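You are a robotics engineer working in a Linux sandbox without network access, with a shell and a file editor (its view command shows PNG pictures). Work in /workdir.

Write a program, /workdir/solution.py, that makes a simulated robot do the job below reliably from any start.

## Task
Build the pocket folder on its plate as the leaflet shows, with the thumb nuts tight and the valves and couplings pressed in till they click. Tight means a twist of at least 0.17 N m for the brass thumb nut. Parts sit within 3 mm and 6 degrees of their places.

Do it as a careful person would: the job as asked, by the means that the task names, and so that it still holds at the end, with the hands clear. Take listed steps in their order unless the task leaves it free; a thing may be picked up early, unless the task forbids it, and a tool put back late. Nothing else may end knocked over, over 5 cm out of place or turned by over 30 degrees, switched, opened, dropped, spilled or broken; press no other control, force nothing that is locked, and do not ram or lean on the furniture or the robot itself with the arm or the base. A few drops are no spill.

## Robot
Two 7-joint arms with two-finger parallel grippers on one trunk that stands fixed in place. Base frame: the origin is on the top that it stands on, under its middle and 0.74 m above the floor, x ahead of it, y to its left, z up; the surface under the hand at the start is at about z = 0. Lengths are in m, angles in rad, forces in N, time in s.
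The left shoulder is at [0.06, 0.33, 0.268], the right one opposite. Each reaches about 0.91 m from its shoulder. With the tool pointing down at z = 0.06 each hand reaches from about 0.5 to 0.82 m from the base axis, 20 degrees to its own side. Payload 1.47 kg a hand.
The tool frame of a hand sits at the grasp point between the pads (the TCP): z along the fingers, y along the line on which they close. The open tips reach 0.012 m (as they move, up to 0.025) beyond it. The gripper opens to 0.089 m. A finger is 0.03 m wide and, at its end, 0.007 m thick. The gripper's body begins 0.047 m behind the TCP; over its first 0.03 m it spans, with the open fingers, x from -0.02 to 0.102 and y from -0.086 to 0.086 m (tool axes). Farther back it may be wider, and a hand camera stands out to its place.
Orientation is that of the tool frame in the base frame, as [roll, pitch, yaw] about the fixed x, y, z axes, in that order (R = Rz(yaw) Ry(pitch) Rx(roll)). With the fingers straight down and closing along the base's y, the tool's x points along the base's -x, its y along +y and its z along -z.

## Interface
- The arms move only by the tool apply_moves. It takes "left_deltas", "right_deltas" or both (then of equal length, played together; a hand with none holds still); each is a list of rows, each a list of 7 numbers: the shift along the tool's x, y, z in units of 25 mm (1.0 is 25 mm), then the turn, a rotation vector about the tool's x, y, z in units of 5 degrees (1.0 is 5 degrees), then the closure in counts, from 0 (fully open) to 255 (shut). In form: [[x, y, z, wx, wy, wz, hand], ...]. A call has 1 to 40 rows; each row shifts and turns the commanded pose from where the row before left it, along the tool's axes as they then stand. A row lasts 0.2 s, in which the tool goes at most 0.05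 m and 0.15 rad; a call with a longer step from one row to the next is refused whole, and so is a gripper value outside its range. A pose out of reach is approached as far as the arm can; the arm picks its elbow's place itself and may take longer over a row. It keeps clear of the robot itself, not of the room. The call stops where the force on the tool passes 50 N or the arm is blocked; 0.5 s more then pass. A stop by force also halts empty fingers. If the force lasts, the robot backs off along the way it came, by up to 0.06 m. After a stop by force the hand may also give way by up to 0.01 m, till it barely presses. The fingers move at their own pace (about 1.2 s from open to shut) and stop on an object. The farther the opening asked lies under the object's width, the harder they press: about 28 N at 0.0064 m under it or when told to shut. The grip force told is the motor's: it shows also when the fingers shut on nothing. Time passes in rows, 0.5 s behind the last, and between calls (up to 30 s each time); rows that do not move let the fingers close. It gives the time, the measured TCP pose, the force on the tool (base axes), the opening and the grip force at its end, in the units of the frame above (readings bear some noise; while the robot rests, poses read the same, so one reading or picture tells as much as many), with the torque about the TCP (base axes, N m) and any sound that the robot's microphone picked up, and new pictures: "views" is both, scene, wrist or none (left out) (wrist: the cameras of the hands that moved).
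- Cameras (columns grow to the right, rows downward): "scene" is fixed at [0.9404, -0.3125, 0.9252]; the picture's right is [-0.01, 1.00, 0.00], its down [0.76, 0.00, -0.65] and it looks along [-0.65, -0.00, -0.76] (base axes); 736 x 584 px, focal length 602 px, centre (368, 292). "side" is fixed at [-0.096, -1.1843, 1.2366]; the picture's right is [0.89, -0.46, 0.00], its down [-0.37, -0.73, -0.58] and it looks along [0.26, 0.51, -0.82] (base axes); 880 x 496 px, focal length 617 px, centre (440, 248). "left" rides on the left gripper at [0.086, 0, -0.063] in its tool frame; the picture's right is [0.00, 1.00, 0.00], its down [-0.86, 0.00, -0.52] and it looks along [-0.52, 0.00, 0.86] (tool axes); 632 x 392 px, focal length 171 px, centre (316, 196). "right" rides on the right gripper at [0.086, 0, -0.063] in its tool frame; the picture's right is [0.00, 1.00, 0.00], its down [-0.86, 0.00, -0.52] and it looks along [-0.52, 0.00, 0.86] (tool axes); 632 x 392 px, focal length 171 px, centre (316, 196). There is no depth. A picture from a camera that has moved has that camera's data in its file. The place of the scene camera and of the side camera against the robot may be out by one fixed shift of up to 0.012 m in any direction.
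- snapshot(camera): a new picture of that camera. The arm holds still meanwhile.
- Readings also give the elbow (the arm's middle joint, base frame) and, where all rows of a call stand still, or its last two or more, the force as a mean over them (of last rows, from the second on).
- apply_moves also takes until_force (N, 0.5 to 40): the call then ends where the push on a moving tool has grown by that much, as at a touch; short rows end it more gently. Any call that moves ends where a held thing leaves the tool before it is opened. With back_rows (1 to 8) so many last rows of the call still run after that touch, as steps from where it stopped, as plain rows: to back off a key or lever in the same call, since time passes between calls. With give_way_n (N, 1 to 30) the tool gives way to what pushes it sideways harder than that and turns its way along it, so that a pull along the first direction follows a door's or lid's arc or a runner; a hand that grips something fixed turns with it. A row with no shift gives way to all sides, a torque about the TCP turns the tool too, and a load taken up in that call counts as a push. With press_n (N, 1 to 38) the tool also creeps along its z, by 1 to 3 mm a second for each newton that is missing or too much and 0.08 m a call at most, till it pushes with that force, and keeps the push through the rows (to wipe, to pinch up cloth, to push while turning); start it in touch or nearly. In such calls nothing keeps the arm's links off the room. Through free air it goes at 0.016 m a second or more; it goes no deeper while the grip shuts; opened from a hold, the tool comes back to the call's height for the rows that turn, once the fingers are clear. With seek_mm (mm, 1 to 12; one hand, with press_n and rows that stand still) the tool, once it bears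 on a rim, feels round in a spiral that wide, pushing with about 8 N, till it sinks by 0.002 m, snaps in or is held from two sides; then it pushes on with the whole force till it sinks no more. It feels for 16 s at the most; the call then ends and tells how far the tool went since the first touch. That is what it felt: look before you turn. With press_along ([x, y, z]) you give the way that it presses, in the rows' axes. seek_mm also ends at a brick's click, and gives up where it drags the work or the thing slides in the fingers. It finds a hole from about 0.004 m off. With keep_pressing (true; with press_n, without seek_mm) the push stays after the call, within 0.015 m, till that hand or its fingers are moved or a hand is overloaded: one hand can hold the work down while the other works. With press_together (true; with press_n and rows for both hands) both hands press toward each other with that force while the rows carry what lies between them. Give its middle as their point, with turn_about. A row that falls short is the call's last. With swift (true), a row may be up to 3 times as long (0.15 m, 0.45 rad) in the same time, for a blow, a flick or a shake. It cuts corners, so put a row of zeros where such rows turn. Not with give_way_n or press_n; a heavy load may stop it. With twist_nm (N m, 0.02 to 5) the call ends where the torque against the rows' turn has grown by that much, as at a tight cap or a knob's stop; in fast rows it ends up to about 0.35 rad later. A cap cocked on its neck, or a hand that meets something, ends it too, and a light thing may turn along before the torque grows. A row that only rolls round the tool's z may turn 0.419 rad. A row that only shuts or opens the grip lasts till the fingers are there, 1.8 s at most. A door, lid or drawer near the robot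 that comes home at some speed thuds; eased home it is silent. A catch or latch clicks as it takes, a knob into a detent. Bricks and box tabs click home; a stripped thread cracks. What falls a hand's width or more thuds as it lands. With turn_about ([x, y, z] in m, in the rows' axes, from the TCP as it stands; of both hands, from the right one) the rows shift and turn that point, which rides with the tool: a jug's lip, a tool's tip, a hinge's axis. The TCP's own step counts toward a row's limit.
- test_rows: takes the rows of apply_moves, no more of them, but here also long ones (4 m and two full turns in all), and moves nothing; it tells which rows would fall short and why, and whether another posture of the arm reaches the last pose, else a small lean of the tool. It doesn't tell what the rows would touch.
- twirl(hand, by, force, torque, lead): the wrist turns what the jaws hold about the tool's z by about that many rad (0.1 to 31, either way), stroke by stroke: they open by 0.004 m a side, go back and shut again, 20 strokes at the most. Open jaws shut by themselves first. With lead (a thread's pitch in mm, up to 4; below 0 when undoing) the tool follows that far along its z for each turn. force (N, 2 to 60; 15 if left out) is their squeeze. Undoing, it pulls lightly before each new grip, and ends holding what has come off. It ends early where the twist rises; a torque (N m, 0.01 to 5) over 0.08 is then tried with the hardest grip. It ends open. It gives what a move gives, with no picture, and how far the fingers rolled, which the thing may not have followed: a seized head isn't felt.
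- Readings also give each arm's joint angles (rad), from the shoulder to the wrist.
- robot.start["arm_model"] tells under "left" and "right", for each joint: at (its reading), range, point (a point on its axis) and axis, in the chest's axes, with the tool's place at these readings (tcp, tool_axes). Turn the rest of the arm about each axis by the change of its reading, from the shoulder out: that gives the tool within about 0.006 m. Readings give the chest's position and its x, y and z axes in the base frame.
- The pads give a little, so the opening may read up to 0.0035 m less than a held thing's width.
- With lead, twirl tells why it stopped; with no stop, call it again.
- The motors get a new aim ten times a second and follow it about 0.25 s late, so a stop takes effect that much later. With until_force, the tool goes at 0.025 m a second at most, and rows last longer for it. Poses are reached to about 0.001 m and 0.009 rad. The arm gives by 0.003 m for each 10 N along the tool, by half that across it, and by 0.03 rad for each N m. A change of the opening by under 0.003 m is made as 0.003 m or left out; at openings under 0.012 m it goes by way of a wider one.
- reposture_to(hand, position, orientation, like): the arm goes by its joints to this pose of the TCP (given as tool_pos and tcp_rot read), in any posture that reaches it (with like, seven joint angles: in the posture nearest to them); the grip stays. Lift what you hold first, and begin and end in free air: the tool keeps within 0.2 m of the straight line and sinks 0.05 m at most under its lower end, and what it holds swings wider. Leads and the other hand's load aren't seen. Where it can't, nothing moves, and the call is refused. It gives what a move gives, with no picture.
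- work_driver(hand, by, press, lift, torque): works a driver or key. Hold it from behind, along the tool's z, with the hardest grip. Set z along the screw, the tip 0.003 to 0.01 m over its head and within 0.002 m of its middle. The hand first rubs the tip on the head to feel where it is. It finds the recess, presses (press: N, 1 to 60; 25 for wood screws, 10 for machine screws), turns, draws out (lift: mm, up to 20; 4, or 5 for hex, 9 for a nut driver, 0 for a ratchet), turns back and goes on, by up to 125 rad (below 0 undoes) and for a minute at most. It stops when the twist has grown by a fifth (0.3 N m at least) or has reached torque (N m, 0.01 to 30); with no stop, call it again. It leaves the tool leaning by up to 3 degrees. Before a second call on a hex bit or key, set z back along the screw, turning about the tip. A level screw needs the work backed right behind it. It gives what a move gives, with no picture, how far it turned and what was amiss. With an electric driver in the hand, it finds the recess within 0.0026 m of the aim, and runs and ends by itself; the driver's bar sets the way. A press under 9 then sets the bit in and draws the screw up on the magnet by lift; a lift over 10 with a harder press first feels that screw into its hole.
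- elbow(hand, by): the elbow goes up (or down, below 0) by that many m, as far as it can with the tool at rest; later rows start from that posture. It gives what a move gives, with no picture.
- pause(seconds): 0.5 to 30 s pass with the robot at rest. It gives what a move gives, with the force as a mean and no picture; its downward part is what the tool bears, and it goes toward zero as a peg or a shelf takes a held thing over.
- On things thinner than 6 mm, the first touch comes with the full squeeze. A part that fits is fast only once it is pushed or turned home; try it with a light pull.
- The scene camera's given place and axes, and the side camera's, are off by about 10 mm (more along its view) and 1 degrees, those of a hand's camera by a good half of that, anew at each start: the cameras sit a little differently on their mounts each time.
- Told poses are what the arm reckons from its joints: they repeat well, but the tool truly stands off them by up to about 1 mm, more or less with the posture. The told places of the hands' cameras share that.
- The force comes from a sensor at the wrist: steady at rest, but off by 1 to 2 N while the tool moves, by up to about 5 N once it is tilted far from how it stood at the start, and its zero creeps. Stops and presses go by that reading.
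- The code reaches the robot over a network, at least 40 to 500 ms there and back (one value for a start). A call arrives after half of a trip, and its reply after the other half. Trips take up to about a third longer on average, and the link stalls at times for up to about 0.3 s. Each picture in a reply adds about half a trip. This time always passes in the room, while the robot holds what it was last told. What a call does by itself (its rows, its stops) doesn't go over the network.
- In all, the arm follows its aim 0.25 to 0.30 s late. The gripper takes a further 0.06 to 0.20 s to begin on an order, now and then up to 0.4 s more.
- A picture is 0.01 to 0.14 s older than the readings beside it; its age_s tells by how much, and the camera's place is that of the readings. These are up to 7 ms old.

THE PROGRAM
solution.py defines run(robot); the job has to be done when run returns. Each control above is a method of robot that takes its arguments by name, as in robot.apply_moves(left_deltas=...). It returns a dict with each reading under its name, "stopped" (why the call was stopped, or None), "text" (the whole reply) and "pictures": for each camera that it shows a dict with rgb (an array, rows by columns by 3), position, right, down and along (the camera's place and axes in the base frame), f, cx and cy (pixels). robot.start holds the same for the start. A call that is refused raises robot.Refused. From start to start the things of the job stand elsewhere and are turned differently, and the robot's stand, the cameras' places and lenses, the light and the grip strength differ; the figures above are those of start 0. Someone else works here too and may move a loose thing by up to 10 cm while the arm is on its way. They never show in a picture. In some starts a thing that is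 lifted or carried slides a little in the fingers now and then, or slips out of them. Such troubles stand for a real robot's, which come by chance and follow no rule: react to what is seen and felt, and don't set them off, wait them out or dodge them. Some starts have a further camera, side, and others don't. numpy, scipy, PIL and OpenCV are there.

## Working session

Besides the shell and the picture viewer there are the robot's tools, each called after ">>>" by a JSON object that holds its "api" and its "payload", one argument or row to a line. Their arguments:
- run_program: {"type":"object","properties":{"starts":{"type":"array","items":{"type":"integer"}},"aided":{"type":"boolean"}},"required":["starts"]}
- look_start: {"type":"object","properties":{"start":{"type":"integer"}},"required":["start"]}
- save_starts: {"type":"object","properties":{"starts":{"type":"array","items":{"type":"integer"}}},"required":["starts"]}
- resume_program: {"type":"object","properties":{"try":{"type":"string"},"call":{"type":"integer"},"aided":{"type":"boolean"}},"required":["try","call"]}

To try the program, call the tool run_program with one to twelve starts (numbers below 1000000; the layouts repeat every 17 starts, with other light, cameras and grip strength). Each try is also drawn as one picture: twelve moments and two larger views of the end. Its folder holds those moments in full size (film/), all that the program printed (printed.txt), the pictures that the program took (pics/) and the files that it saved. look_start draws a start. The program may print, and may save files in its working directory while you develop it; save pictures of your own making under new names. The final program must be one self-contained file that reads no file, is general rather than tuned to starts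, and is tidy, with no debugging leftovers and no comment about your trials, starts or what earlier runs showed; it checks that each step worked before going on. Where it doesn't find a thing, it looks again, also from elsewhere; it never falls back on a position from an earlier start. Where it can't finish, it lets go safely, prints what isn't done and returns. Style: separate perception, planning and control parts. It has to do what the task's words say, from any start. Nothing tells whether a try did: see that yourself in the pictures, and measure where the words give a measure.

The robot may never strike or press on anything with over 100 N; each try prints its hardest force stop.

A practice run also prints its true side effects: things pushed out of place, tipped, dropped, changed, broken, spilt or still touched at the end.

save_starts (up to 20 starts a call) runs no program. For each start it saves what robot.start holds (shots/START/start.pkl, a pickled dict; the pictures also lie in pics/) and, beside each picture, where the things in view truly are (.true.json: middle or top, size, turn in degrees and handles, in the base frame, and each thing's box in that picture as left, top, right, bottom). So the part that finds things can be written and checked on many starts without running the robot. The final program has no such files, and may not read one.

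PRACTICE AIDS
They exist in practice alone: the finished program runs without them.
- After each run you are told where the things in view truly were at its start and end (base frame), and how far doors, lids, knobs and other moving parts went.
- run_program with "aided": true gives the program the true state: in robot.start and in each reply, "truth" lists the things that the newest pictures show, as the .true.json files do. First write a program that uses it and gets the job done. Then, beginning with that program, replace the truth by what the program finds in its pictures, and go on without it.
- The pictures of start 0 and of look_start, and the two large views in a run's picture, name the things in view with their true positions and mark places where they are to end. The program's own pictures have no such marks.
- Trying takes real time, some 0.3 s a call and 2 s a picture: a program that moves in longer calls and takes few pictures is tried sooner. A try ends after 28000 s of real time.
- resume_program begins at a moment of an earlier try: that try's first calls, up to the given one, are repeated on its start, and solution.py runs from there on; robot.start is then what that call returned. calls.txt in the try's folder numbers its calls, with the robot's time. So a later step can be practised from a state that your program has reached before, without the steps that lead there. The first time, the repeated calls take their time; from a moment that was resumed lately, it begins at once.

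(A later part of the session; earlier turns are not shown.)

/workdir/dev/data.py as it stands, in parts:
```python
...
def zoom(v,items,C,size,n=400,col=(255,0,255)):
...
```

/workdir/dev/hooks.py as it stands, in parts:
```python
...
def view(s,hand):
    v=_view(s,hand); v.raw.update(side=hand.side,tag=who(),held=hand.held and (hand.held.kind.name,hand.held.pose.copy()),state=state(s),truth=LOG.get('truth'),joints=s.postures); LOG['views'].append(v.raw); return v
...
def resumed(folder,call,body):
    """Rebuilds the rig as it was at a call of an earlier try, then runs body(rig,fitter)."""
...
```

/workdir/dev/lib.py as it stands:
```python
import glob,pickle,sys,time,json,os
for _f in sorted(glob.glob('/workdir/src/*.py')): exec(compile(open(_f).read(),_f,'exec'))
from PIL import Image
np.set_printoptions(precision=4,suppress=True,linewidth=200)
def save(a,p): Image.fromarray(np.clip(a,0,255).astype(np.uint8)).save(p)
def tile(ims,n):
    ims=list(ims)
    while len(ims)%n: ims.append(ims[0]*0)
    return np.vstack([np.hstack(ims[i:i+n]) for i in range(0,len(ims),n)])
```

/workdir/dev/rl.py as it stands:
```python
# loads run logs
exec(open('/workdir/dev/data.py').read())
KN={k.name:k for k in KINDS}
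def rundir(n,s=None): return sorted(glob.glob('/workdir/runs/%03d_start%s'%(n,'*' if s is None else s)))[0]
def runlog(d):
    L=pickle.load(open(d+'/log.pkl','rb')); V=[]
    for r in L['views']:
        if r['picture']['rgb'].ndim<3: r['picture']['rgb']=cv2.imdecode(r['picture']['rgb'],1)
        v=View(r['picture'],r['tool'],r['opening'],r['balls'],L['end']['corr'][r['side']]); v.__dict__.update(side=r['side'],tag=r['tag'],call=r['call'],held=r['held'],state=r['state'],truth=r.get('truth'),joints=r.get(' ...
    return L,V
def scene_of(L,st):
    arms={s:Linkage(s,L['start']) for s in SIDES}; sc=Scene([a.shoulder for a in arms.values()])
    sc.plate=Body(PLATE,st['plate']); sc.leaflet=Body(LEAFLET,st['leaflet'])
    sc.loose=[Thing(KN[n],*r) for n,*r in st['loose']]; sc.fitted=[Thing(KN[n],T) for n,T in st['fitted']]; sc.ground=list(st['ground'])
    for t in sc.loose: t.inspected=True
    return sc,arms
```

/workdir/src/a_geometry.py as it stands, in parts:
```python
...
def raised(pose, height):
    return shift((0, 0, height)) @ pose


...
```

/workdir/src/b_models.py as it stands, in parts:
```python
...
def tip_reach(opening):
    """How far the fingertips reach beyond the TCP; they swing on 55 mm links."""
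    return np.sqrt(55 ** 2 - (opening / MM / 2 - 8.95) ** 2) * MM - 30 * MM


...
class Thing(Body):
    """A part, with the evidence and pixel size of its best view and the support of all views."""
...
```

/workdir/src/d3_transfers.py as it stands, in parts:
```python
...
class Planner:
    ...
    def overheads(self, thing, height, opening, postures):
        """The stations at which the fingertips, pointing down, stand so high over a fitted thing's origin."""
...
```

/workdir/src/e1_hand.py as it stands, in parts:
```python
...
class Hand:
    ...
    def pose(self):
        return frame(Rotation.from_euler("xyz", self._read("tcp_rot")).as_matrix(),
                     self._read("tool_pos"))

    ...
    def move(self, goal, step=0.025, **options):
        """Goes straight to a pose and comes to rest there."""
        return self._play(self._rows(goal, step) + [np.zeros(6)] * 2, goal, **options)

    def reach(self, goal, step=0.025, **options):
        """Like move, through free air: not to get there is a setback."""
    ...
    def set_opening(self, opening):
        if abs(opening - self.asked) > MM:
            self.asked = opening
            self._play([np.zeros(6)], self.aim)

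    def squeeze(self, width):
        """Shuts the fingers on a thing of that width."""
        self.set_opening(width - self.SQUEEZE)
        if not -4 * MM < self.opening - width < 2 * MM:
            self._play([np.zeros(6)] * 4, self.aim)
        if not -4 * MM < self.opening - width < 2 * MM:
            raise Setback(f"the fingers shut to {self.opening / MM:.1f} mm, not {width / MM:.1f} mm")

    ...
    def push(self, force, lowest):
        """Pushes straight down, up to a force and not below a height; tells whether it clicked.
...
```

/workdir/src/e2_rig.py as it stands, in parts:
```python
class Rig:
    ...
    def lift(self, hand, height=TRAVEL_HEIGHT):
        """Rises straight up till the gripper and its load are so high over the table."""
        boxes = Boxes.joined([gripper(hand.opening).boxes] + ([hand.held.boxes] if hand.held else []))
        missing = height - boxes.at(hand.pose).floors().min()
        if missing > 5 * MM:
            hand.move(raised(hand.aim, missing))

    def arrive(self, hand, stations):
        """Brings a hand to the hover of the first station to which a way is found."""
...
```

```bash
cd /workdir && cat > dev/lg.sh <<'E'
#!/bin/bash
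# lg.sh run start fromcall tocall ; T=1 keeps torques
awk -v a=${3:-0} -v b=${4:-99999} '$1 ~ /^[0-9]+$/ {c=$1} c>=a && c<=b' runs/$(printf %03d $1)_start$2/log.txt | sed -E -e 's/<fit<job//; s/<job<run//; s/; the commanded pose.*//; s/apply //; s/, /,/g; s/ \((left|right) hand\)//; s/the force on the tool changed by as much as was asked/touch/; s/<_install//; s/ +/ /g' | if [ -z "$T" ]; then sed -e 's/ T \[[^]]*\]//'; else cat; fi | cut -c1-${W:-170}
E
T=1 dev/lg.sh 26 46 140
```

```text
140 279s l reach<_press_home [357.2 417. 107.5] F [-0.1,-0.1,0.0] T [0.01,0.0,-0.01] w 0.0
141 281s l touch<_press_home [357. 416.5 98.2] F [-0.3,-0.2,0.9] T [-0.03,-0.01,-0.02] w 0.0 stopped in row 7: touch
142 282s l push<_press_home [357.5 416.7 98.2] F [0.0,0.2,2.5] T [-0.01,0.0,-0.02] w 0.0
143 284s l push<_press_home [357.2 416.6 98.1] F [-0.3,0.1,6.4] T [0.01,0.04,-0.02] w 0.0
144 285s l push<_press_home [357.4 416.5 97.8] F [-0.6,0.1,7.9] T [-0.03,0.02,-0.02] w 0.0
145 286s l push<_press_home [357.7 416.8 97.3] F [-0.6,-1.5,10.4] T [-0.02,0.05,-0.02] w 0.0
146 287s l push<_press_home [357.7 416.5 96.8] F [-0.2,-1.4,13.4] T [-0.05,0.06,-0.03] w 0.0
147 288s l push<_press_home [357.3 416.3 96.3] F [-1.0,-1.7,15.7] T [-0.02,0.09,-0.01] w 0.0
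148 290s l push<_press_home [357.2 416.3 96.2] F [-1.1,-1.5,16.6] T [-0.01,0.07,-0.01] w 0.0
149 291s l push<_press_home [356.1 415.5 93.2] F [-0.4,-3.2,14.9] T [-0.09,0.05,0.0] w 0.0 heard: snap
150 292s l push<_press_home [355.9 415.3 93.3] F [-0.4,-0.2,1.1] T [-0.03,0.01,-0.01] w 0.0
 # push True height 1.0
151 294s l _press_home [356.1 417. 137.4] F [-0.1,0.2,0.0] T [-0.01,-0.01,-0.02] w 0.0
PRINT fitted 2,clock 294 cpu 1 real 209 views 0
```

```bash
cd /workdir && cat > dev/x1.py <<'E'
exec(open('/workdir/dev/hooks.py').read())
def shoulder(rig,plug,width,height):
    rig.lift(rig.hands[rig.active])
    st=rig.planner.overheads(plug,height+tip_reach(width)-tip_reach(0.028),0.028,rig.postures)
    hand=rig.use(st[0].side); hand.set_opening(0.028)
    home=rig.arrive(hand,[e for e in st if e.side==hand.side]).approach.pose
    rig.view(hand)
    hand.reach(raised(home,0.010),until_force=7); hand.squeeze(width); rig.view(hand)
    hand.push(41,home[2,3]-0.0025)
    hand.set_opening(0.028); hand.move(raised(home,HOVER)); rig.view(hand)
E
cat > solution.py <<'E'
exec(open('/workdir/dev/x1.py').read())
def body(rig,f):
    c=[t for t in rig.scene.fitted if t.kind is CYLINDER][0]
    shoulder(rig,Thing(VALVE,c.pose@VALVE_SEAT),0.0108,0.0157)
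run=resumed('025_start46',132,body)
E
grep -c slipped runs/02[0-5]*/log.txt
```

```text
runs/020_start34/log.txt:0
runs/020_start37/log.txt:0
runs/021_start36/log.txt:3
runs/021_start37/log.txt:0
runs/021_start40/log.txt:0
runs/022_start34/log.txt:0
runs/022_start37/log.txt:0
runs/023_start43/log.txt:0
runs/023_start44/log.txt:0
runs/023_start45/log.txt:0
runs/023_start46/log.txt:0
runs/023_start47/log.txt:1
runs/023_start48/log.txt:0
runs/023_start49/log.txt:0
runs/023_start50/log.txt:0
runs/025_start43/log.txt:1
runs/025_start44/log.txt:0
runs/025_start45/log.txt:2
runs/025_start46/log.txt:0
runs/025_start47/log.txt:2
runs/025_start48/log.txt:0
```

>>> {"api": "resume_program", "payload": {
  "try": "025_start46",
  "call": 132
}}

```text
start 46: the program ran to its end; ended at 297 s after 23 calls; force stops 0; side effects: none; picture: runs/027_start46/film.png
truly, at the start (base frame, m): pocket template middle [0.435, 0.56, 0.013], turned -38.0 degrees; long folding bar middle [0.018, 0.512, 0.014], turned -80.0 degrees; air cylinder middle [0.327, -0.171, 0.015], turned -8.0 degrees; short folding bar middle [0.246, 0.696, 0.014], turned 145.0 degrees; air cylinder middle [0.096, 0.0, 0.015], turned 9.0 degrees; short folding bar middle [0.119, 0.491, 0.014], turned 173.0 degrees; air cylinder middle [0.285, -0.065, 0.015], turned 86.0 degrees; long folding bar middle [0.529, 0.782, 0.014], turned 143.0 degrees; air cylinder middle [0.246, -0.181, 0.015], turned 40.0 degrees; air manifold middle [0.311, 0.815, 0.011], turned 65.0 degrees; brass thumb nut middle [0.397, -0.114, 0.007], turned 96.0 degrees; throttle valve middle [0.517, 0.058, 0.007], turned 57.0 degrees; brass thumb nut middle [0.106, 0.24, 0.007], turned 129.0 degrees; throttle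 valve middle [0.467, -0.125, 0.007], turned -38.0 degrees; brass thumb nut middle [0.176, -0.012, 0.007], turned -116.0 degrees; throttle valve middle [0.208, 0.03, 0.007], turned -143.0 degrees
truly, at the end (base frame, m): pocket template middle [0.435, 0.56, 0.013], turned -38.0 degrees; long folding bar middle [0.018, 0.512, 0.014], turned -80.0 degrees; air cylinder middle [0.327, -0.171, 0.015], turned -8.0 degrees; short folding bar middle [0.246, 0.696, 0.014], turned 145.0 degrees; air cylinder middle [0.096, 0.0, 0.015], turned 9.0 degrees; short folding bar middle [0.119, 0.491, 0.014], turned 173.0 degrees; air cylinder middle [0.356, 0.419, 0.029], turned 3.0 degrees; long folding bar middle [0.358, 0.381, 0.028], turned 3.0 degrees; air cylinder middle [0.246, -0.181, 0.015], turned 40.0 degrees; air manifold middle [0.311, 0.815, 0.011], turned 65.0 degrees; brass thumb nut middle [0.397, -0.114, 0.007], turned 96.0 degrees; throttle valve middle [0.517, 0.058, 0.007], turned 57.0 degrees; brass thumb nut middle [0.106, 0.24, 0.007], turned 129.0 degrees; throttle valve middle [0.357, 0.417, 0.051], turned -88.0 degrees; brass thumb nut middle [0.176, -0.012, 0.007], turned -116.0 degrees; throttle valve middle [0.208, 0.03, 0.007], turned -143.0 degrees
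[155] fitted 2, clock 297 cpu 1 real 34 views 3
```

```bash
cd /workdir && T=1 dev/lg.sh 27 46 139; cat > solution.py <<'E'
exec(open('/workdir/dev/x1.py').read())
def body(rig,f):
    c=[t for t in rig.scene.fitted if t.kind is MANIFOLD][0]
    shoulder(rig,Thing(GREEN_COUPLING,c.pose@GREEN_SEAT),0.0094,0.0198)
run=resumed('025_start44',447,body)
E
```

```text
139 278s l reach<arrive [357. 416.7 129.4] F [-0.1,-0.1,-0.1] T [0.02,0.0,-0.02] w 0.0276
140 snap left view 0
141 281s l reach [356.2 416.5 94.5] F [0.1,0.0,-0.2] T [0.0,0.03,-0.02] w 0.0276
142 283s l set_opening<squeeze [356.3 416.5 94.5] F [0.1,0.0,0.3] T [0.0,0.01,-0.01] w 0.0108
143 snap left view 1
144 284s l push [356.4 416.5 94.5] F [-0.6,0.0,2.5] T [-0.04,0.09,-0.01] w 0.0108
145 286s l push [357.5 417.2 94.2] F [-1.1,0.6,6.0] T [0.01,0.11,-0.02] w 0.0108
146 287s l push [357.5 417. 94. ] F [0.9,1.4,6.8] T [0.02,-0.07,-0.02] w 0.0108
147 288s l push [357.3 417.1 93.7] F [1.5,0.2,8.1] T [-0.02,-0.09,-0.01] w 0.0108
148 289s l push [357.2 416.9 93.5] F [1.3,1.4,10.1] T [0.07,-0.02,-0.01] w 0.0108
149 290s l push [356.4 417.1 92.8] F [1.6,0.7,11.7] T [0.06,-0.04,-0.02] w 0.0108
150 292s l push [356.3 416.2 90.2] F [1.3,0.7,9.8] T [0.06,-0.05,-0.01] w 0.0108
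151 293s l push [356.3 416.2 89.1] F [-1.0,-3.3,13.8] T [-0.08,0.0,-0.01] w 0.0108 heard: snap
152 294s l push [356.3 416.2 89.1] F [-0.2,0.2,0.5] T [-0.01,-0.02,-0.01] w 0.0108
 # push True height 4.5
153 295s l set_opening [356.2 416.2 89. ] F [0.0,0.1,0.1] T [-0.02,0.0,-0.01] w 0.0276
154 297s l [356.5 417.2 129.8] F [0.1,0.2,-0.1] T [-0.02,0.03,-0.02] w 0.0276
155 snap left view 2
PRINT fitted 2,clock 297 cpu 1 real 34 views 3
```

>>> {"api": "resume_program", "payload": {
  "try": "025_start44",
  "call": 447
}}

```text
start 44: the program ran to its end; ended at 1064 s after 7 calls; force stops 0; side effects: none; picture: runs/028_start44/film.png
truly, at the start (base frame, m): pocket template middle [0.466, 0.436, 0.013], turned 157.0 degrees; long folding bar middle [0.263, 0.385, 0.014], turned -53.0 degrees; air cylinder middle [0.354, -0.361, 0.015], turned -177.0 degrees; short folding bar middle [0.339, 0.599, 0.014], turned 114.0 degrees; air cylinder middle [0.054, -0.12, 0.015], turned -132.0 degrees; short folding bar middle [0.027, 0.142, 0.014], turned -23.0 degrees; air cylinder middle [0.105, -0.202, 0.015], turned 76.0 degrees; long folding bar middle [0.125, 0.462, 0.014], turned -143.0 degrees; air cylinder middle [0.228, -0.264, 0.015], turned -153.0 degrees; air manifold middle [0.24, 0.573, 0.011], turned 121.0 degrees; brass thumb nut middle [0.47, -0.036, 0.007], turned -164.0 degrees; throttle valve middle [0.474, -0.16, 0.007], turned 40.0 degrees; brass thumb nut middle [0.238, -0.129, 0.007], turned 3.0 degrees; throttle valve middle [0.375, -0.096, 0.007], turned -178.0 degrees; brass thumb nut middle [0.471, -0.091, 0.007], turned 174.0 degrees; throttle valve middle [0.175, -0.41, 0.007], turned -66.0 degrees
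truly, at the end (base frame, m): pocket template middle [0.466, 0.436, 0.013], turned 157.0 degrees; long folding bar middle [0.308, 0.181, 0.028], turned 3.0 degrees; air cylinder middle [0.305, 0.22, 0.029], turned 3.0 degrees; short folding bar middle [0.339, 0.599, 0.014], turned 114.0 degrees; air cylinder middle [0.054, -0.12, 0.015], turned -132.0 degrees; short folding bar middle [0.027, 0.142, 0.014], turned -23.0 degrees; air cylinder middle [0.105, -0.202, 0.015], turned 76.0 degrees; long folding bar middle [0.125, 0.462, 0.014], turned -143.0 degrees; air cylinder middle [0.228, -0.264, 0.015], turned -153.0 degrees; air manifold middle [0.399, 0.099, 0.025], turned -91.0 degrees; brass thumb nut middle [0.47, -0.036, 0.007], turned -164.0 degrees; throttle valve middle [0.474, -0.16, 0.007], turned 40.0 degrees; brass thumb nut middle [0.238, -0.129, 0.007], turned 3.0 degrees; throttle valve middle [0.375, -0.096, 0.007], turned -178.0 degrees; brass thumb nut middle [0.471, -0.091, 0.007], turned 174.0 degrees; throttle valve middle [0.175, -0.41, 0.007], turned -66.0 degrees
[454]  in body
    shoulder(rig,Thing(GREEN_COUPLING,c.pose@GREEN_SEAT),0.0094,0.0198)
    ~~~~~~~~^^^^^^^^^^^^^^^^^^^^^^^^^^^^^^^^^^^^^^^^^^^^^^^^^^^^^^^^^^^
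  File "<string>", line 8, in shoulder
  File "/workdir/src/e1_hand.py", line 126, in squeeze
    raise Setback(f"the fingers shut to {self.opening / MM:.1f} mm, not {width / MM:.1f} mm")
<run_path>.Setback: the fingers shut to 2.6 mm, not 9.4 mm

[454] fitted 4, clock 1064 cpu 1 real 780 views 1
```

```bash
cd /workdir && T=1 dev/lg.sh 28 44
```

```text
448 1051s r set_opening [ 41.7 -81.8 147.3] F [-1.4,-0.2,-0.7] T [0.06,-0.13,-0.02] w 0.0264
449 1054s r repos travel<arrive [397.9 80.3 126. ] F [0.6,0.3,0.6] T [-0.02,0.08,-0.01] w 0.0264 q [0.805,0.319,0.084,1.939,-0.033,0.885,-2.238]
450 1056s r reach<arrive [398.1 80.1 125.9] F [0.7,0.3,0.4] T [-0.01,0.1,-0.01] w 0.0264
451 snap right view 0
452 1060s r reach [398.8 80.8 90.2] F [0.5,0.2,0.4] T [0.01,0.08,-0.01] w 0.0264
453 1062s r set_opening<squeeze [398.7 80.8 90.3] F [0.6,0.3,0.4] T [-0.01,0.08,-0.01] w 0.0026
454 1064s r squeeze [398.7 80.8 90.3] F [0.6,0.2,0.5] T [0.0,0.09,-0.01] w 0.0026
PRINT in body
 shoulder(rig,Thing(GREEN_COUPLING,c.pose@GREEN_SEAT),0.0094,0.0198)
 ~~~~~~~~^^^^^^^^^^^^^^^^^^^^^^^^^^^^^^^^^^^^^^^^^^^^^^^^^^^^^^^^^^^
 File "<string>",line 8,in shoulder
 File "/workdir/src/e1_hand.py",line 126,in squeeze
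 raise Setback(f"the fingers shut to {self.opening / MM:.1f} mm,not {width / MM:.1f} mm")
<run_path>.Setback: the fingers shut to 2.6 mm,not 9.4 mm

PRINT fitted 4,clock 1064 cpu 1 real 780 views 1
```

```bash
cd /workdir; grep -c REFUSED runs/025_start44/log.txt; grep -n " 98[2-6]\.[0-9] s" runs/025_start44/calls.txt; sed -n 445,448p runs/025_start44/calls.txt; cat > dev/t20.py <<'E'
exec(open('/workdir/dev/rl.py').read())
ims=[]
for n in (27,28):
    L,V=runlog(rundir(n))
    for v in V:
        C=np.array([0.356,0.417,0.06]) if n==27 else np.array([0.399,0.08,0.055])
        ims.append(zoom(v,[],C,0.1,380))
save(tile(ims,4),'/workdir/pics/a.png')
E
OMP_NUM_THREADS=1 python dev/t20.py
```

```text
42
404:404 982.7 s apply_moves
405:405 984.5 s apply_moves
406:406 986.5 s apply_moves
445 1062.8 s reposture_to
446 1066.1 s reposture_to
447 1067.7 s apply_moves
448 1068.2 s snapshot
```

View /workdir/pics/a.png

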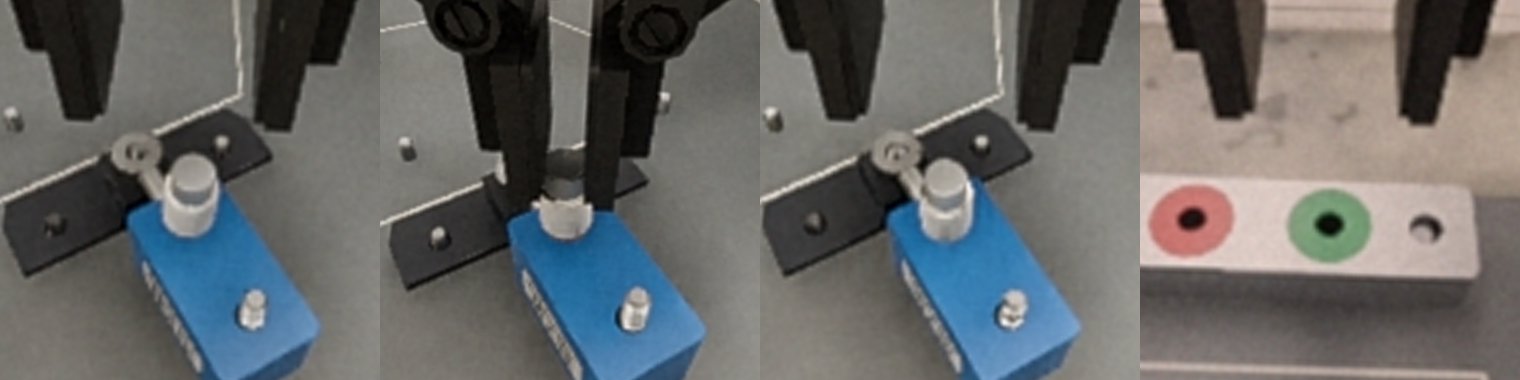

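```bash
cd /workdir && W=230 dev/lg.sh 25 44 122 165 | grep -v "travel<park"; grep -n "REFUSED" runs/025_start44/log.txt | head -20 | cut -c1-200
```

```text
122 288s r reach<_line_up [305.6 233.1 96.1] F [0.5,0.2,-1.0] w 0.03
123 293s r touch<_lower<_insert [305.6 233.5 50.5] F [0.0,0.0,3.1] w 0.03
 # _lower height -0.1 off [ 0.1 0.9 -0.1 0.3 -0.3 0. ]
124 295s r set_opening<let_go<_leave [305.6 233.2 48.3] F [0.3,0.2,0.4] w 0.0376
125 296s r _leave<fit [305.4 233.1 93.3] F [0.3,0.3,0.4] w 0.0376
126 snap right _verify<fit view 25
127 299s r lift<_verify [305.6 233.2 109.5] F [0.5,0.2,0.3] w 0.0376
 # measure_seated ev 0.74 [-0.7 0.7 -0. -0. 0. 0.1]
 # measure_seated ev 0.36 [ 0.2 0.5 -0. -0. -0. 0.2]
 # measure_seated ev 0.03 [ 0.3 0.2 -0. -0. -0. -0.1]
 # measure_seated ev 0.16 [ 0.2 -0.8 -0. 0. -0. 0.6]
 # stands_at cylinder True
 # search True lacks []
 # _plan valve right c9.5 tilt58 op12 at [ 0.175 -0.411 0.007]
128 301s r set_opening<_take<fit [305.5 233.2 109.3] F [0.4,0.2,0.1] w 0.0264
129 305s r repos travel<arrive<_take [ 402.2 -292.2 224.1] F [0.3,0.7,0.5] w 0.0264 q [0.358,-0.469,-0.148,2.508,-0.239,1.066,0.534]
130 308s r repos travel<arrive<_take [ 201.6 -361.5 151.2] F [1.4,-2.8,-2.6] w 0.0264 q [-0.208,0.044,-0.773,2.609,0.417,1.74,1.728]
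131 311s r repos travel<arrive<_take [ 170.2 -547.4 236.7] F [1.4,0.1,-1.3] w 0.0264 q [-0.648,0.564,-1.524,2.717,1.089,2.405,2.897]
132 312s r repos travel<arrive<_take [ 110.4 -440. 112.7] F [3.2,-0.5,0.1] w 0.0264 q [-0.309,1.136,-1.744,2.82,0.859,2.147,2.693]
133 314s r reach<arrive<_take [ 111. -440.3 59.2] F [2.9,-0.4,0.1] w 0.0264
134 snap right _take<fit view 26
 # confirm True ev 0.46 sup 90 [ 0.1754 -0.4101 0.0071]
135 318s r reach<_take<fit [ 113.7 -443.2 59.2] F [3.1,-0.6,0.0] w 0.0264
136 319s r reach<_take<fit [ 123.6 -437.4 52. ] F [2.8,-0.7,0.2] w 0.0264 right hand out of reach,approached as far as the arm can: row 1 (row 1: the arm would meet the robot's body; short by 0.006 m and 0.0 rad)
137 320s r reach<_take<fit [ 123.4 -437.5 52.1] F [2.9,-0.7,0.1] w 0.0264 right hand out of reach,approached as far as the arm can: row 1 (row 1: the arm would meet the robot's body; short by 0.023 m and 0.0 rad)
138 322s r reach<_take<fit [ 123.4 -437.5 52.1] F [2.9,-0.7,0.2] w 0.0264 right hand out of reach,approached as far as the arm can: row 1 (row 1: the arm would meet the robot's body; short by 0.023 m and 0.0 rad)
139 323s r _take<fit [ 112.8 -442.9 59.5] F [3.1,-0.5,-0.1] w 0.0264
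PRINT valve: the right hand fell short of its goal
140 325s r lift<recover<fit [ 112.5 -443.2 110.1] F [3.0,-0.7,-0.2] w 0.0264
141 328s r repos travel<look<look_at [ 235.4 -379.7 138.1] F [2.7,-2.1,-1.8] w 0.0264 q [-0.319,0.552,-1.121,2.777,0.93,2.028,2.52]
142 332s r repos travel<look<look_at [ 216.5 -411.8 100.5] F [-1.6,0.2,-0.9] w 0.0264 q [-1.216,-0.588,0.97,2.784,0.258,1.251,2.536]
143 333s r look<look_at<recover [ 216.4 -411.4 100.5] F [-1.7,0.1,-0.9] w 0.0264
144 snap right look<look_at<recover view 27
 # search True lacks []
 # _plan valve right c9.2 tilt58 op12 at [ 0.175 -0.41 0.007]
145 341s r repos travel<arrive<_take [ 213.7 -484.7 164.5] F [1.6,-0.2,-1.0] w 0.0264 q [-0.815,0.291,-1.213,2.92,1.065,1.93,2.428]
146 344s r repos travel<arrive<_take [ 112.6 -442.7 112.4] F [3.1,-0.4,-0.3] w 0.0264 q [-0.335,1.415,-1.677,2.765,0.878,2.356,2.499]
147 346s r reach<arrive<_take [ 113.4 -443.2 59.3] F [3.0,-0.6,-0.1] w 0.0264
148 snap right _take<fit view 28
 # confirm True ev 0.49 sup 122 [ 0.1754 -0.4096 0.0071]
149 349s r reach<_take<fit [ 113.4 -443.2 59.3] F [3.0,-0.7,0.1] w 0.0264
150 350s r reach<_take<fit [ 124.7 -437.1 51. ] F [3.0,-0.6,0.1] w 0.0264 right hand out of reach,approached as far as the arm can: row 1 (row 1: the arm would meet the robot's body; short by 0.005 m and 0.0 rad)
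151 352s r reach<_take<fit [ 124.5 -437.1 51. ] F [2.9,-0.7,0.0] w 0.0264 right hand out of reach,approached as far as the arm can: row 1 (row 1: the arm would meet the robot's body; short by 0.022 m and 0.0 rad)
152 353s r reach<_take<fit [ 124.5 -437.1 51. ] F [3.0,-0.8,0.0] w 0.0264 right hand out of reach,approached as far as the arm can: row 1 (row 1: the arm would meet the robot's body; short by 0.022 m and 0.0 rad)
153 354s r _take<fit [ 113.2 -443.7 59.2] F [3.0,-0.6,0.1] w 0.0264
PRINT valve: the right hand fell short of its goal
154 356s r lift<recover<fit [ 113.9 -443.8 111.3] F [3.1,-0.8,0.0] w 0.0264
155 359s r repos travel<look<look_at [ 230.2 -379.3 137. ] F [2.3,-1.7,-1.8] w 0.0264 q [-0.356,0.761,-1.075,2.744,0.942,2.192,2.374]
156 363s r repos travel<look<look_at [ 217.1 -411.4 100.7] F [-1.6,0.0,-0.9] w 0.0264 q [-1.22,-0.586,0.972,2.78,0.258,1.255,2.531]
157 364s r look<look_at<recover [ 217.1 -411. 100.7] F [-1.6,0.0,-0.9] w 0.0264
158 snap right look<look_at<recover view 29
 # search True lacks []
 # _plan valve right c9.7 tilt58 op12 at [ 0.175 -0.41 0.007]
159 376s r repos travel<arrive<_take [ 180.7 -206.9 299.6] F [-2.4,1.1,-0.2] w 0.0264 q [-0.01,-0.813,0.675,2.353,0.122,1.923,1.108]
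160 379s r repos travel<arrive<_take [ -4.4 -330. 472.7] F [-0.3,1.7,0.6] w 0.0264 q [1.197,-1.028,0.375,1.92,-0.021,2.595,-0.312]
161 381s r repos travel<arrive<_take [-135.3 -161.6 244.5] F [1.3,1.0,0.6] w 0.0264 q [1.51,-0.215,1.037,2.161,-0.087,1.803,-0.148]
162 383s r repos travel<arrive<_take [-251.6 -519.1 138.6] F [0.1,1.2,0.9] w 0.0264 q [1.826,0.583,1.684,2.405,-0.145,1.007,0.003]
163 386s r repos travel<arrive<_take [ 114. -442.8 112.2] F [3.0,-0.8,0.1] w 0.0264 q [2.224,1.503,1.503,2.88,-0.618,1.616,-1.705]
164 388s r reach<arrive<_take [ 113.6 -443.2 58.9] F [3.1,-0.6,0.1] w 0.0264
165 snap right _take<fit view 30
 # confirm True ev 0.48 sup 155 [ 0.1747 -0.41 0.007 ]
100:93 REFUSED reposture_to travel<arrive<_bring it found no way there; nothing [0.508 0.332 0.203] [-0.95 -0.58  0.98  2.71 -0.96  0.07  0.66]
102:95 REFUSED reposture_to travel<arrive<_bring it found no way there; nothing [0.508 0.332 0.203] [-0.95 -0.58  0.98  2.71 -0.96  0.07  0.66]
262:216 REFUSED reposture_to travel<arrive<_take it found no way there; nothing [ 0.111 -0.438  0.112] [ 2.07  1.81  1.41  2.88 -0.75  1.82 -1.5 ]
264:218 REFUSED reposture_to travel<arrive<_take it found no way there; nothing [ 0.111 -0.438  0.112] [ 2.07  1.81  1.41  2.88 -0.75  1.82 -1.5 ]
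266:220 REFUSED reposture_to travel<arrive<_take it found no way there; nothing [ 0.111 -0.438  0.112] [ 2.07  1.81  1.41  2.88 -0.75  1.82 -1.5 ]
268:222 REFUSED reposture_to travel<arrive<_take it found no way there; nothing [ 0.111 -0.438  0.112] [ 2.07  1.81  1.41  2.88 -0.75  1.82 -1.5 ]
281:232 REFUSED reposture_to travel<arrive<_take it found no way there; nothing [ 0.111 -0.438  0.112] [-1.07 -1.81 -1.73  2.88 -0.75  1.82 -1.5 ]
283:234 REFUSED reposture_to travel<arrive<_take it found no way there; nothing [ 0.111 -0.438  0.112] [-1.07 -1.81 -1.73  2.88 -0.75  1.82 -1.5 ]
285:236 REFUSED reposture_to travel<arrive<_take it found no way there; nothing [ 0.111 -0.438  0.112] [-1.07 -1.81 -1.73  2.88 -0.75  1.82 -1.5 ]
287:238 REFUSED reposture_to travel<arrive<_take it found no way there; nothing [ 0.111 -0.438  0.112] [-1.07 -1.81 -1.73  2.88 -0.75  1.82 -1.5 ]
289:240 REFUSED reposture_to travel<arrive<_take it found no way there; nothing [ 0.111 -0.438  0.112] [-1.07 -1.81 -1.73  2.88 -0.75  1.82 -1.5 ]
291:242 REFUSED reposture_to travel<arrive<_take it found no way there; nothing [ 0.111 -0.438  0.112] [-1.07 -1.81 -1.73  2.88 -0.75  1.82 -1.5 ]
293:244 REFUSED reposture_to travel<arrive<_take it found no way there; nothing [ 0.111 -0.438  0.112] [-1.07 -1.81 -1.73  2.88 -0.75  1.82 -1.5 ]
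295:246 REFUSED reposture_to travel<arrive<_take it found no way there; nothing [ 0.111 -0.438  0.112] [-1.07 -1.81 -1.73  2.88 -0.75  1.82 -1.5 ]
296:247 REFUSED reposture_to travel<arrive<_take it found no way there; nothing [ 0.111 -0.438  0.112] [-1.07 -1.81 -1.73  2.88 -0.75  1.82 -1.5 ]
297:248 REFUSED reposture_to travel<arrive<_take it found no way there; nothing [ 0.11  -0.438  0.112] [-1.06 -1.76 -1.72  2.88 -0.73  1.79 -1.53]
298:249 REFUSED reposture_to travel<arrive<_take it found no way there; nothing [ 0.109 -0.438  0.112] [-1.06 -1.74 -1.71  2.88 -0.72  1.78 -1.55]
299:250 REFUSED reposture_to travel<arrive<_take it found no way there; nothing [ 0.109 -0.438  0.112] [-1.05 -1.73 -1.71  2.88 -0.72  1.77 -1.56]
301:252 REFUSED reposture_to travel<arrive<_take it found no way there; nothing [ 0.111 -0.438  0.112] [-1.07 -1.81 -1.73  2.88 -0.75  1.82 -1.5 ]
303:254 REFUSED reposture_to travel<arrive<_take it found no way there; nothing [ 0.111 -0.438  0.112] [-1.07 -1.81 -1.73  2.88 -0.75  1.82 -1.5 ]
```

```bash
cd /workdir && W=200 dev/lg.sh 25 48 166 300 | grep -v "travel<park\|travel<look\|look<look\|measure_seated" | head -90
```

```text
166 snap left _verify<fit view 36
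167 387s l lift<_verify [355.1 331.6 109.1] F [0.2,-0.2,-0.1] w 0.0376
 # stands_at cylinder True
 # search True lacks [('cylinder',1)]
 # _plan RELAY valve right c1.1 tilt0 op12 at [ 0.28 -0.043 0.007] cpu 2.8
169 395s r set_opening<_take<fit [ 60.2 -699.7 379.9] F [0.0,0.1,-0.3] w 0.0264
170 398s r repos travel<arrive<_take [ 439.1 -439.8 243.9] F [0.1,0.1,-0.3] w 0.0264 q [-0.93,-0.326,0.583,2.272,0.204,1.141,-1.463]
171 401s r repos travel<arrive<_take [279.8 -43.2 111.7] F [0.1,-0.1,-0.2] w 0.0264 q [0.065,-0.26,0.866,2.59,0.29,0.742,-2.824]
172 404s r reach<arrive<_take [280.7 -42.3 71.7] F [0.1,0.0,-0.1] w 0.0264
173 snap right _take<fit view 37
 # confirm False ev -0.03 sup 173 [ 0.2797 -0.0431 0.007 ] cpu 1.1
PRINT valve: it doesn't lie where it was seen
174 407s r lift<recover<fit [280.5 -42.4 110. ] F [0.2,0.1,-0.3] w 0.0264
 # inspect valve [ 0.269 -0.102 0.007] sup 123 px 0.61 ev 0.67 cpu 2.4
 # search True lacks [('cylinder',1)] cpu 2.4
 # _plan RELAY valve right c1.2 tilt0 op12 at [ 0.348 -0.229 0.007] cpu 5.1
181 425s r repos travel<arrive<_take [ 346.5 -230.8 111.9] F [0.2,0.0,-0.3] w 0.0264 q [-0.044,-0.412,0.401,2.78,0.236,0.756,-0.654]
182 427s r reach<arrive<_take [ 346.5 -230.1 71.3] F [0.0,0.0,-0.2] w 0.0264
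183 snap right _take<fit view 40
 # confirm True ev 0.54 sup 173 [ 0.3493 -0.2292 0.0071] cpu 1.4
184 430s r reach<_take<fit [ 347.7 -230.5 71.5] F [0.1,0.1,-0.2] w 0.0264
185 434s r reach<_take<fit [ 348.4 -230.6 26.1] F [0.2,-0.1,-0.2] w 0.0264
186 436s r set_opening<squeeze<grasp [ 348.4 -230.6 26.2] F [0.2,-0.1,-0.1] w 0.0141
187 437s r reach<_take<fit [ 348.4 -230.6 72. ] F [0.3,-0.1,-0.5] w 0.0141
188 439s r lift<_take<fit [ 348.1 -229.8 111.1] F [0.2,0.0,-0.4] w 0.0141
189 441s r repos travel<arrive<_bring [ 406. -257.2 189.1] F [-1.1,-1.8,-0.2] w 0.0141 q [-0.271,-0.162,0.75,2.328,-0.408,1.26,-0.239]
190 REFUSED reposture_to travel<arrive<_bring it found no way there; nothing [ 0.44 -0.28 0.111] [-1.72 0.36 1.84 2.5 -0.49 0.8 0.5 ]
191 444s r repos travel<arrive<_bring [ 407. -282.9 93.9] F [-0.8,-1.0,-0.2] w 0.0141 q [-1.016,0.113,1.321,2.412,-0.463,1.037,0.14]
192 446s r repos travel<arrive<_bring [ 440. -280. 111.] F [0.1,-0.1,-0.3] w 0.0141 q [-1.696,0.375,1.826,2.501,-0.513,0.803,0.518]
193 447s r reach<arrive<_bring [ 439.5 -280.2 71.3] F [0.1,0.0,-0.3] w 0.0141
194 snap right _line_up<_lay_down<fit view 41
 # measure_in_hand ev 0.53 (was 0.53) moved [ 0.1 0.1 0.2 -0. 0.2 0.2]
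195 450s r reach<_line_up<_lay_down [ 439.6 -279.9 41.7] F [0.3,0.1,-0.1] w 0.0141
196 452s r touch<_lower<_lay_down [ 439.4 -280. 26.2] F [0.2,0.1,0.4] w 0.0141 stopped in row 9: touch
 # _lower height -0.2 off [0.2 0.1 0.2 0.2 0. 0. ]
197 454s r set_opening<let_go<_leave [ 439.4 -279.9 26.2] F [0.2,0.2,0.0] w 0.0209
198 456s r _leave<_lay_down<fit [ 439.4 -280. 71. ] F [0.2,0.2,-0.1] w 0.0209
199 snap right _lay_down<fit view 42
 # confirm True ev 0.51 sup 38 [ 0.4407 -0.2827 0.007 ]
200 459s r lift<_lay_down<fit [ 439.1 -279.9 110.4] F [0.3,0.2,-0.1] w 0.0209
 # inspect valve [ 0.441 -0.283 0.007] sup 90 px 0.60 ev 0.63 
 # search True lacks [('cylinder',1)]
 # _plan valve left c7.1 tilt58 op12 at [ 0.441 -0.283 0.007] cpu 1.2
207 473s l set_opening<_take<fit [ 60.3 699.9 380. ] F [0.3,-0.2,-0.1] w 0.0264
208 477s l repos travel<arrive<_take [501.3 324.6 255. ] F [0.0,0.0,0.1] w 0.0264 q [0.154,0.002,-0.005,1.957,-0.271,1.347,0.874]
209 480s l repos travel<arrive<_take [ 429.9 -271.5 112.4] F [-0.1,-0.2,0.2] w 0.0264 q [1.506,0.841,-0.382,1.473,-1.037,0.808,2.002]
210 484s l reach<arrive<_take [ 370.5 -281.5 59.2] F [0.1,-0.2,0.2] w 0.0264
211 snap left _take<fit view 44
 # confirm True ev 0.42 sup 99 [ 0.4397 -0.2832 0.007 ] cpu 1.1
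PRINT valve: it lies otherwise than it seemed
212 486s l lift<recover<fit [ 370.5 -280.8 72.1] F [0.0,-0.4,0.1] w 0.0264 left hand out of reach,approached as far as the arm can: row 1 (row 1: the arm would meet the other arm; short by 0.004 m and
 # search True lacks [('cylinder',1)]
 # _plan RELAY valve left c1.2 tilt0 op12 at [ 0.269 -0.102 0.007] cpu 3.1
224 517s l repos travel<arrive<_take [498.7 432.2 251.7] F [0.1,-0.2,-0.1] w 0.0264 q [-0.333,-0.079,0.138,2.061,-0.073,1.159,-0.698]
225 519s l repos travel<arrive<_take [ 265.4 -102.7 110.9] F [0.2,-0.1,0.0] w 0.0264 q [0.817,0.197,0.319,2.171,-0.089,0.784,-1.45]
226 522s l reach<arrive<_take [ 265.8 -102.9 71.5] F [0.3,-0.1,0.1] w 0.0264
227 snap left _take<fit view 46
 # confirm True ev 0.46 sup 166 [ 0.2681 -0.1024 0.007 ]
228 525s l reach<_take<fit [ 266.1 -103.7 71.5] F [0.1,-0.1,0.1] w 0.0264
229 528s l reach<_take<fit [ 266.1 -103.4 26.4] F [0.2,-0.1,0.0] w 0.0264
230 530s l set_opening<squeeze<grasp [ 266.1 -103.4 26.4] F [-0.1,0.0,0.1] w 0.0136
231 532s l reach<_take<fit [ 265.6 -104.1 72.1] F [0.1,-0.1,-0.1] w 0.0136
232 534s l lift<_take<fit [ 265.8 -103.9 111.3] F [0.2,-0.3,-0.2] w 0.0136
233 536s l repos travel<arrive<_bring [ -3.3 -161.9 111.2] F [0.3,-0.4,-0.2] w 0.0136 q [0.773,0.414,0.984,2.084,-0.449,0.873,-0.607]
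234 538s l reach<arrive<_bring [ -2.8 -161.4 71.5] F [0.3,-0.1,-0.1] w 0.0136
235 snap left _line_up<_lay_down<fit view 47
 # measure_in_hand ev 0.29 (was 0.28) moved [-0. 0.1 -0. -0. 0. -0. ]
236 540s l reach<_line_up<_lay_down [ -2.8 -161.7 41.9] F [0.1,-0.6,1.6] w 0.0136
237 542s l touch<_lower<_lay_down [ -2.6 -162. 26.5] F [0.3,-0.4,0.8] w 0.0136 stopped in row 8: touch
 # _lower height 0.1 off [-0.1 -0.4 0.3 -0.1 0.1 0.1]
238 544s l set_opening<let_go<_leave [ -2.6 -162. 26.4] F [0.3,-0.1,0.2] w 0.0209
239 546s l _leave<_lay_down<fit [ -2.5 -161.3 71.4] F [0.3,-0.5,-0.1] w 0.0209
240 snap left _lay_down<fit view 48
 # confirm False ev 0.56 sup 18 [-0.0012 -0.1607 0.007 ] cpu 1.1
241 549s l lift<_lay_down<fit [ -2.6 -161.9 109.9] F [0.2,-0.3,0.2] w 0.0209
 # inspect valve [ 0.54 -0.479 0.007] sup 2 px 1.35 ev 0.33 GONE cpu 2.0
 # search False lacks [('cylinder',1),('valve',1)] cpu 2.0
 # _plan RELAY valve left c0.8 tilt0 op12 at [ 0.137 -0.081 0.007] cpu 4.2
252 576s l set_opening<_take<fit [ 60.1 700.3 380.2] F [0.0,-0.4,-0.1] w 0.0255
253 579s l repos travel<arrive<_take [480.3 358.1 237.2] F [0.0,-0.2,0.0] w 0.0255 q [0.356,-0.166,-0.428,2.175,-0.012,1.136,0.244]
254 582s l repos travel<arrive<_take [135.2 -80.2 111.2] F [0.2,-0.1,0.3] w 0.0255 q [1.777,0.005,-0.387,2.405,0.002,0.73,0.459]
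255 583s l repos travel<arrive<_take [120.1 -74.4 89.7] F [0.2,-0.2,0.1] w 0.0255 q [1.782,0.063,-0.367,2.402,0.061,0.735,0.433]
256 585s l repos travel<arrive<_take [135.9 -80.5 111.9] F [0.2,-0.2,0.0] w 0.0255 q [1.763,0.007,-0.375,2.398,0.003,0.738,0.457]
257 586s l repos travel<arrive<_take [135.7 -80.5 111.6] F [0.0,-0.1,-0.1] w 0.0255 q [1.763,0.009,-0.375,2.398,0.003,0.738,0.457]
258 588s l repos travel<arrive<_take [120.4 -74.9 89.3] F [0.4,-0.4,0.3] w 0.0255 q [1.768,0.068,-0.353,2.396,0.061,0.738,0.433]
259 589s l repos travel<arrive<_take [136.6 -80. 111.3] F [0.0,-0.4,0.2] w 0.0255 q [1.749,0.005,-0.365,2.403,0.005,0.731,0.447]
260 590s l repos travel<arrive<_take [146.5 -89.6 128.3] F [0.3,-0.3,0.1] w 0.0255 q [1.747,0.016,-0.358,2.33,-0.066,0.812,0.48]
261 592s l repos travel<arrive<_take [136. -80.8 111.6] F [0.3,-0.2,0.1] w 0.0255 q [1.74,0.009,-0.353,2.4,0.002,0.737,0.459]
PRINT valve: the left arm found no way
 # inspect valve [ 0.002 -0.158 0.007] sup 17 px 1.09 ev 0.58 GONE cpu 2.2
```

```bash
cd /workdir && W=200 dev/lg.sh 25 47 190 410 | grep  "PRINT\|#" | grep -v measure_seated | head -60; sed -n 1,12p runs/025_start47/printed.txt | cut -c1-200; ls runs/025_start47
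```

```text
 # inspect valve [ 0.797 -0.296 0.007] sup 9 px 1.45 ev 0.43 GONE cpu 1.6
 # inspect valve [ 0.778 -0.001 0.007] sup 5 px 1.16 ev 0.35 
 # inspect valve [0.49 0.789 0.007] sup 6 px 1.34 ev 0.40 GONE
 # search False lacks [('valve',1)] cpu 17.7
 # _plan RELAY valve right c2.6 tilt15 op12 at [ 0.106 -0.083 0.007] cpu 20.6
 # confirm True ev 0.53 sup 150 [ 0.1062 -0.0836 0.007 ]
PRINT valve: the valve slipped out of the fingers
 # inspect valve [ 0.54 -0.579 0.007] sup 2 px 0.97 ev 0.32 GONE cpu 2.0
 # inspect valve [ 0.778 -0.001 0.007] sup 5 px 1.16 ev 0.35 
 # search False lacks [('valve',1)] cpu 2.0
 # _plan RELAY valve right c3.6 tilt-38 op12 at [ 0.116 -0.22 0.007] cpu 5.6
 # confirm True ev 0.63 sup 165 [ 0.1164 -0.2193 0.007 ]
 # measure_in_hand ev 0.69 (was 0.43) moved [-3.8 -0. 4.4 0. 9.7 0. ]
 # _lower height -0.5 off [ 0.5 0.1 0.2 0.2 -0.1 -0.2]
 # confirm True ev 0.45 sup 18 [ 0.4816 -0.3973 0.007 ]
 # inspect valve [ 0.48 -0.397 0.007] sup 75 px 0.70 ev 0.69 cpu 2.4
 # inspect valve [ 0.778 -0.001 0.007] sup 5 px 1.16 ev 0.35 
 # search False lacks [('valve',1)] cpu 2.5
 # _plan valve right c6.3 tilt58 op12 at [ 0.48 -0.397 0.007] cpu 3.0
 # confirm True ev 0.50 sup 90 [ 0.4802 -0.3969 0.007 ] cpu 1.5
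 # measure_in_hand ev 0.59 (was 0.60) moved [-0. -0.2 0.1 0.1 -0. 0. ]
 # _lower height 12.7 off [ 2.7 -2.1 12.7 -0.3 -0.9 0.1]
 # _lower height 12.8 off [ 4. -2.9 12.8 -0.5 -1.3 0.2]
 # _lower height 12.6 off [ 4.9 -3.8 12.6 -0.1 -1.6 0.2]
 # _lower height 13.4 off [ 6.4 -4.1 13.5 0. -2.6 1. ]
 # measure_in_hand ev 0.48 (was 0.22) moved [ 18.5 -0.7 31.7 -152.1 -0.4 96.1]
PRINT valve: it has slid too far in the fingers
 # measure_in_hand ev 0.34 (was 0.31) moved [ 0.2 0.1 0.1 -0. 0.2 -0.1]
 # _lower height 9.5 off [-9.5 -0.1 0.3 -0. -0.2 -0. ]
 # confirm True ev 0.61 sup 42 [ 0.4763 -0.4056 0.007 ]
 # inspect valve [ 0.778 -0.001 0.007] sup 5 px 1.16 ev 0.35 
 # inspect valve [ 0.476 -0.406 0.007] sup 94 px 0.69 ev 0.66 cpu 2.6
 # search False lacks [('valve',1)] cpu 2.6
 # _plan valve right c4.9 tilt58 op12 at [ 0.476 -0.406 0.007] cpu 3.2
 # confirm True ev 0.55 sup 112 [ 0.4757 -0.4053 0.007 ] cpu 1.1
 # measure_in_hand ev 0.67 (was 0.57) moved [-5.6 -0.2 4.1 0.1 4.5 -0.1]
PRINT valve: the valve slipped out of the fingers
 # inspect valve [ 0.778 -0.001 0.007] sup 5 px 1.16 ev 0.35 
 # inspect valve [ 0.456 -0.64 0.007] sup 5 px 1.02 ev 0.35 GONE cpu 3.2
 # inspect valve [ 0.587 -0.593 0.007] sup 14 px 0.68 ev 0.35 cpu 1.2
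 # inspect valve [ 0.278 -0.709 0.007] sup -1 px 1.16 ev 0.33 GONE cpu 2.7
 # inspect valve [ 0.539 -0.598 0.007] sup 7 px 1.22 ev 0.38 GONE cpu 1.5
 # search False lacks [('valve',2)] cpu 8.6
 # _plan valve right c8.2 tilt58 op12 at [ 0.587 -0.593 0.007] cpu 9.0
 # confirm False ev 0.23 sup 17 [ 0.5873 -0.5931 0.007 ]
PRINT valve: it doesn't lie where it was seen
 # inspect valve [ 0.417 -0.653 0.007] sup 0 px 1.18 ev 0.36 cpu 2.4
 # inspect valve [ 0.405 -0.659 0.007] sup -1 px 1.18 ev 0.33 GONE cpu 2.4
 # inspect valve [ 0.778 -0.001 0.007] sup 5 px 1.16 ev 0.35 
 # search False lacks [('valve',2)] cpu 4.8
 # _plan valve right c8.3 tilt58 op12 at [ 0.587 -0.593 0.007] cpu 5.2
 # confirm False ev 0.22 sup 24 [ 0.5873 -0.5931 0.007 ]
PRINT valve: it doesn't lie where it was seen
 # inspect valve [ 0.405 -0.66 0.007] sup -0 px 1.18 ev 0.34 GONE cpu 2.3
 # inspect valve [ 0.2 -0.591 0.007] sup 0 px 1.52 ev 0.31 GONE cpu 1.2
 # inspect valve [ 0.778 -0.001 0.007] sup 5 px 1.16 ev 0.35 
 # search False lacks [('valve',2)] cpu 3.6
 # _plan valve right c8.3 tilt58 op12 at [ 0.587 -0.593 0.007] cpu 4.0
 # confirm False ev 0.23 sup 32 [ 0.5873 -0.5931 0.007 ]
PRINT valve: it doesn't lie where it was seen
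[181] valve: it stands 5.3 mm off its seat and has not clicked
[237] valve: the valve slipped out of the fingers
[295] valve: it has slid too far in the fingers
[333] valve: the valve slipped out of the fingers
[363] valve: it doesn't lie where it was seen
[378] valve: it doesn't lie where it was seen
[394] valve: it doesn't lie where it was seen
[407] valve: it doesn't lie where it was seen
[412] SKIP v0 the valve could not be fitted
[530] red coupling: it stands 4.2 mm off its seat and has not clicked
[693] SKIP r no red coupling was found that can be taken
[771] green coupling: it stands 9.0 mm off its seat and has not clicked
calls.txt
film
film.png
log.pkl
log.txt
pics
printed.txt
solution.py
src_used
```

```bash
cd /workdir && cat runs/025_*/log.txt | grep -o "as was asked;.*" | sed -E 's/[0-9.]+/N/g' | sort | uniq -c; grep -h -o "now lie.*" runs/025_*/log.txt | head -5; cat runs/02[0-5]_*/log.txt | grep -o "heard: .*" | sort | uniq -c; cat dev/t15.py | head -40; cat dev/t18.py
```

```text
    126 as was asked; the commanded pose now lies on the row's line, as far along as the tool got
now lies on the row's line, as far along as the tool got
now lies on the row's line, as far along as the tool got
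now lies on the row's line, as far along as the tool got
now lies on the row's line, as far along as the tool got
now lies on the row's line, as far along as the tool got
      3 heard: snap
      1 heard: snap stopped in row 3 (right hand): the held thing left the tool; the commanded pose is now the measured one
      1 heard: snap stopped in row 5 (right hand): it sank and bears again, or is held from two sides; the commanded pose is now the measured one
      1 heard: thud
      1 heard: thud stopped (right hand): the held thing left the tool; the commanded pose is now the measured one q [0.756, -0.49, -0.058, 2.915, 0.119, 0.471, -0.396]
      1 heard: thud stopped in row 4 (left hand): the held thing left the tool; the commanded pose is now the measured one
exec(open('/workdir/dev/rl.py').read())
def flipped(T): return T@shift((0,0,15.7*MM))@turn(X,np.pi)
def items():
    cache={}
    for k,d,i,T in pickle.load(open('data/valves2.pkl','rb')):
        if d not in cache: cache={d:runlog(d)}
        yield k,cache[d][1][i],T
def strength(o,sel,reach=0.8):
    v=o.view; st=np.arange(-reach-1,reach+1.01,0.25); P=o.pixels[sel]; N=o.normals[sel]
    if not len(P): return 0
    ac=P[:,None]+st[:,None]*N[:,None]; al=N[:,None,::-1]*(0.7,-0.7)
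    pr=sum(v.sample(ac+k*al,method=cv2.INTER_CUBIC) for k in (-1,0,1))/(3*v.white)
    s=length(pr[:,8:]-pr[:,:-8]).max(1)/3**.5
    return np.average(np.sqrt(s),weights=o.weights[sel]+1e-9)
def excl(v,a,b,grow):
    o=Outline(v,VALVE.shape,a); P=carry(a,o.local); far=v.eye+(P-v.eye)*1.5
    sel=~Body(VALVE.shape,b).hides(v.eye,far,grow); return o,sel
if __name__=='__main__':
  R=[]
  for k,v,T in items():
    C=carry(T,VALVE.shape.middle); px=v.pixel_size(C); P=[fit([v],VALVE.shape,t) for t in (T,flipped(T))]
    e=[Outline(v,VALVE.shape,p).evidence() for p in P]; r=[k,px/MM,np.degrees(v.slant(C)),e[0]-e[1]]
    for g in (0.5,1.2):
        s=[strength(*excl(v,P[i],P[1-i],g*px)) for i in (0,1)]; r.append(s[0]-s[1])
        s=[np.mean([strength(*excl(v,*((p,flipped(p)) if i==j else (flipped(p),p)),g*px)) for j,p in enumerate(P)]) for i in (0,1)]; r.append(s[0]-s[1])
    R.append(r)
  R=np.array(R); np.save('/tmp/R.npy',R)
  for lo,hi in ((0,.95),(.95,1.2),(1.2,1.5),(1.5,2)):
    for a,b in ((0,25),(25,40),(40,60)):
        m=(R[:,1]>lo)&(R[:,1]<=hi)&(R[:,2]>a)&(R[:,2]<=b); print(lo,hi,a,b,m.sum(),(R[m,3:]<=0).sum(0))
exec(open('/workdir/dev/t15.py').read().split("if __name__")[0])
R=[]
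for k,v,T in items():
    C=carry(T,VALVE.shape.middle); px=v.pixel_size(C); P=[fit([v],VALVE.shape,t) for t in (T,flipped(T))]
    R.append([k,px/MM,np.degrees(v.slant(C)),Outline(v,VALVE.shape,P[0]).evidence()]+[right_way_round(v,VALVE,p,[])[:3,2]@T[:3,2] for p in P])
R=np.array(R)
for lo,hi in ((0,.95),(.95,1.2),(1.2,1.5),(1.5,2)):
    m=(R[:,1]>lo)&(R[:,1]<=hi); print(lo,hi,m.sum(),(R[m,4:]<=0).sum(0),np.percentile(R[m,3],[5,25,50,75]))
```

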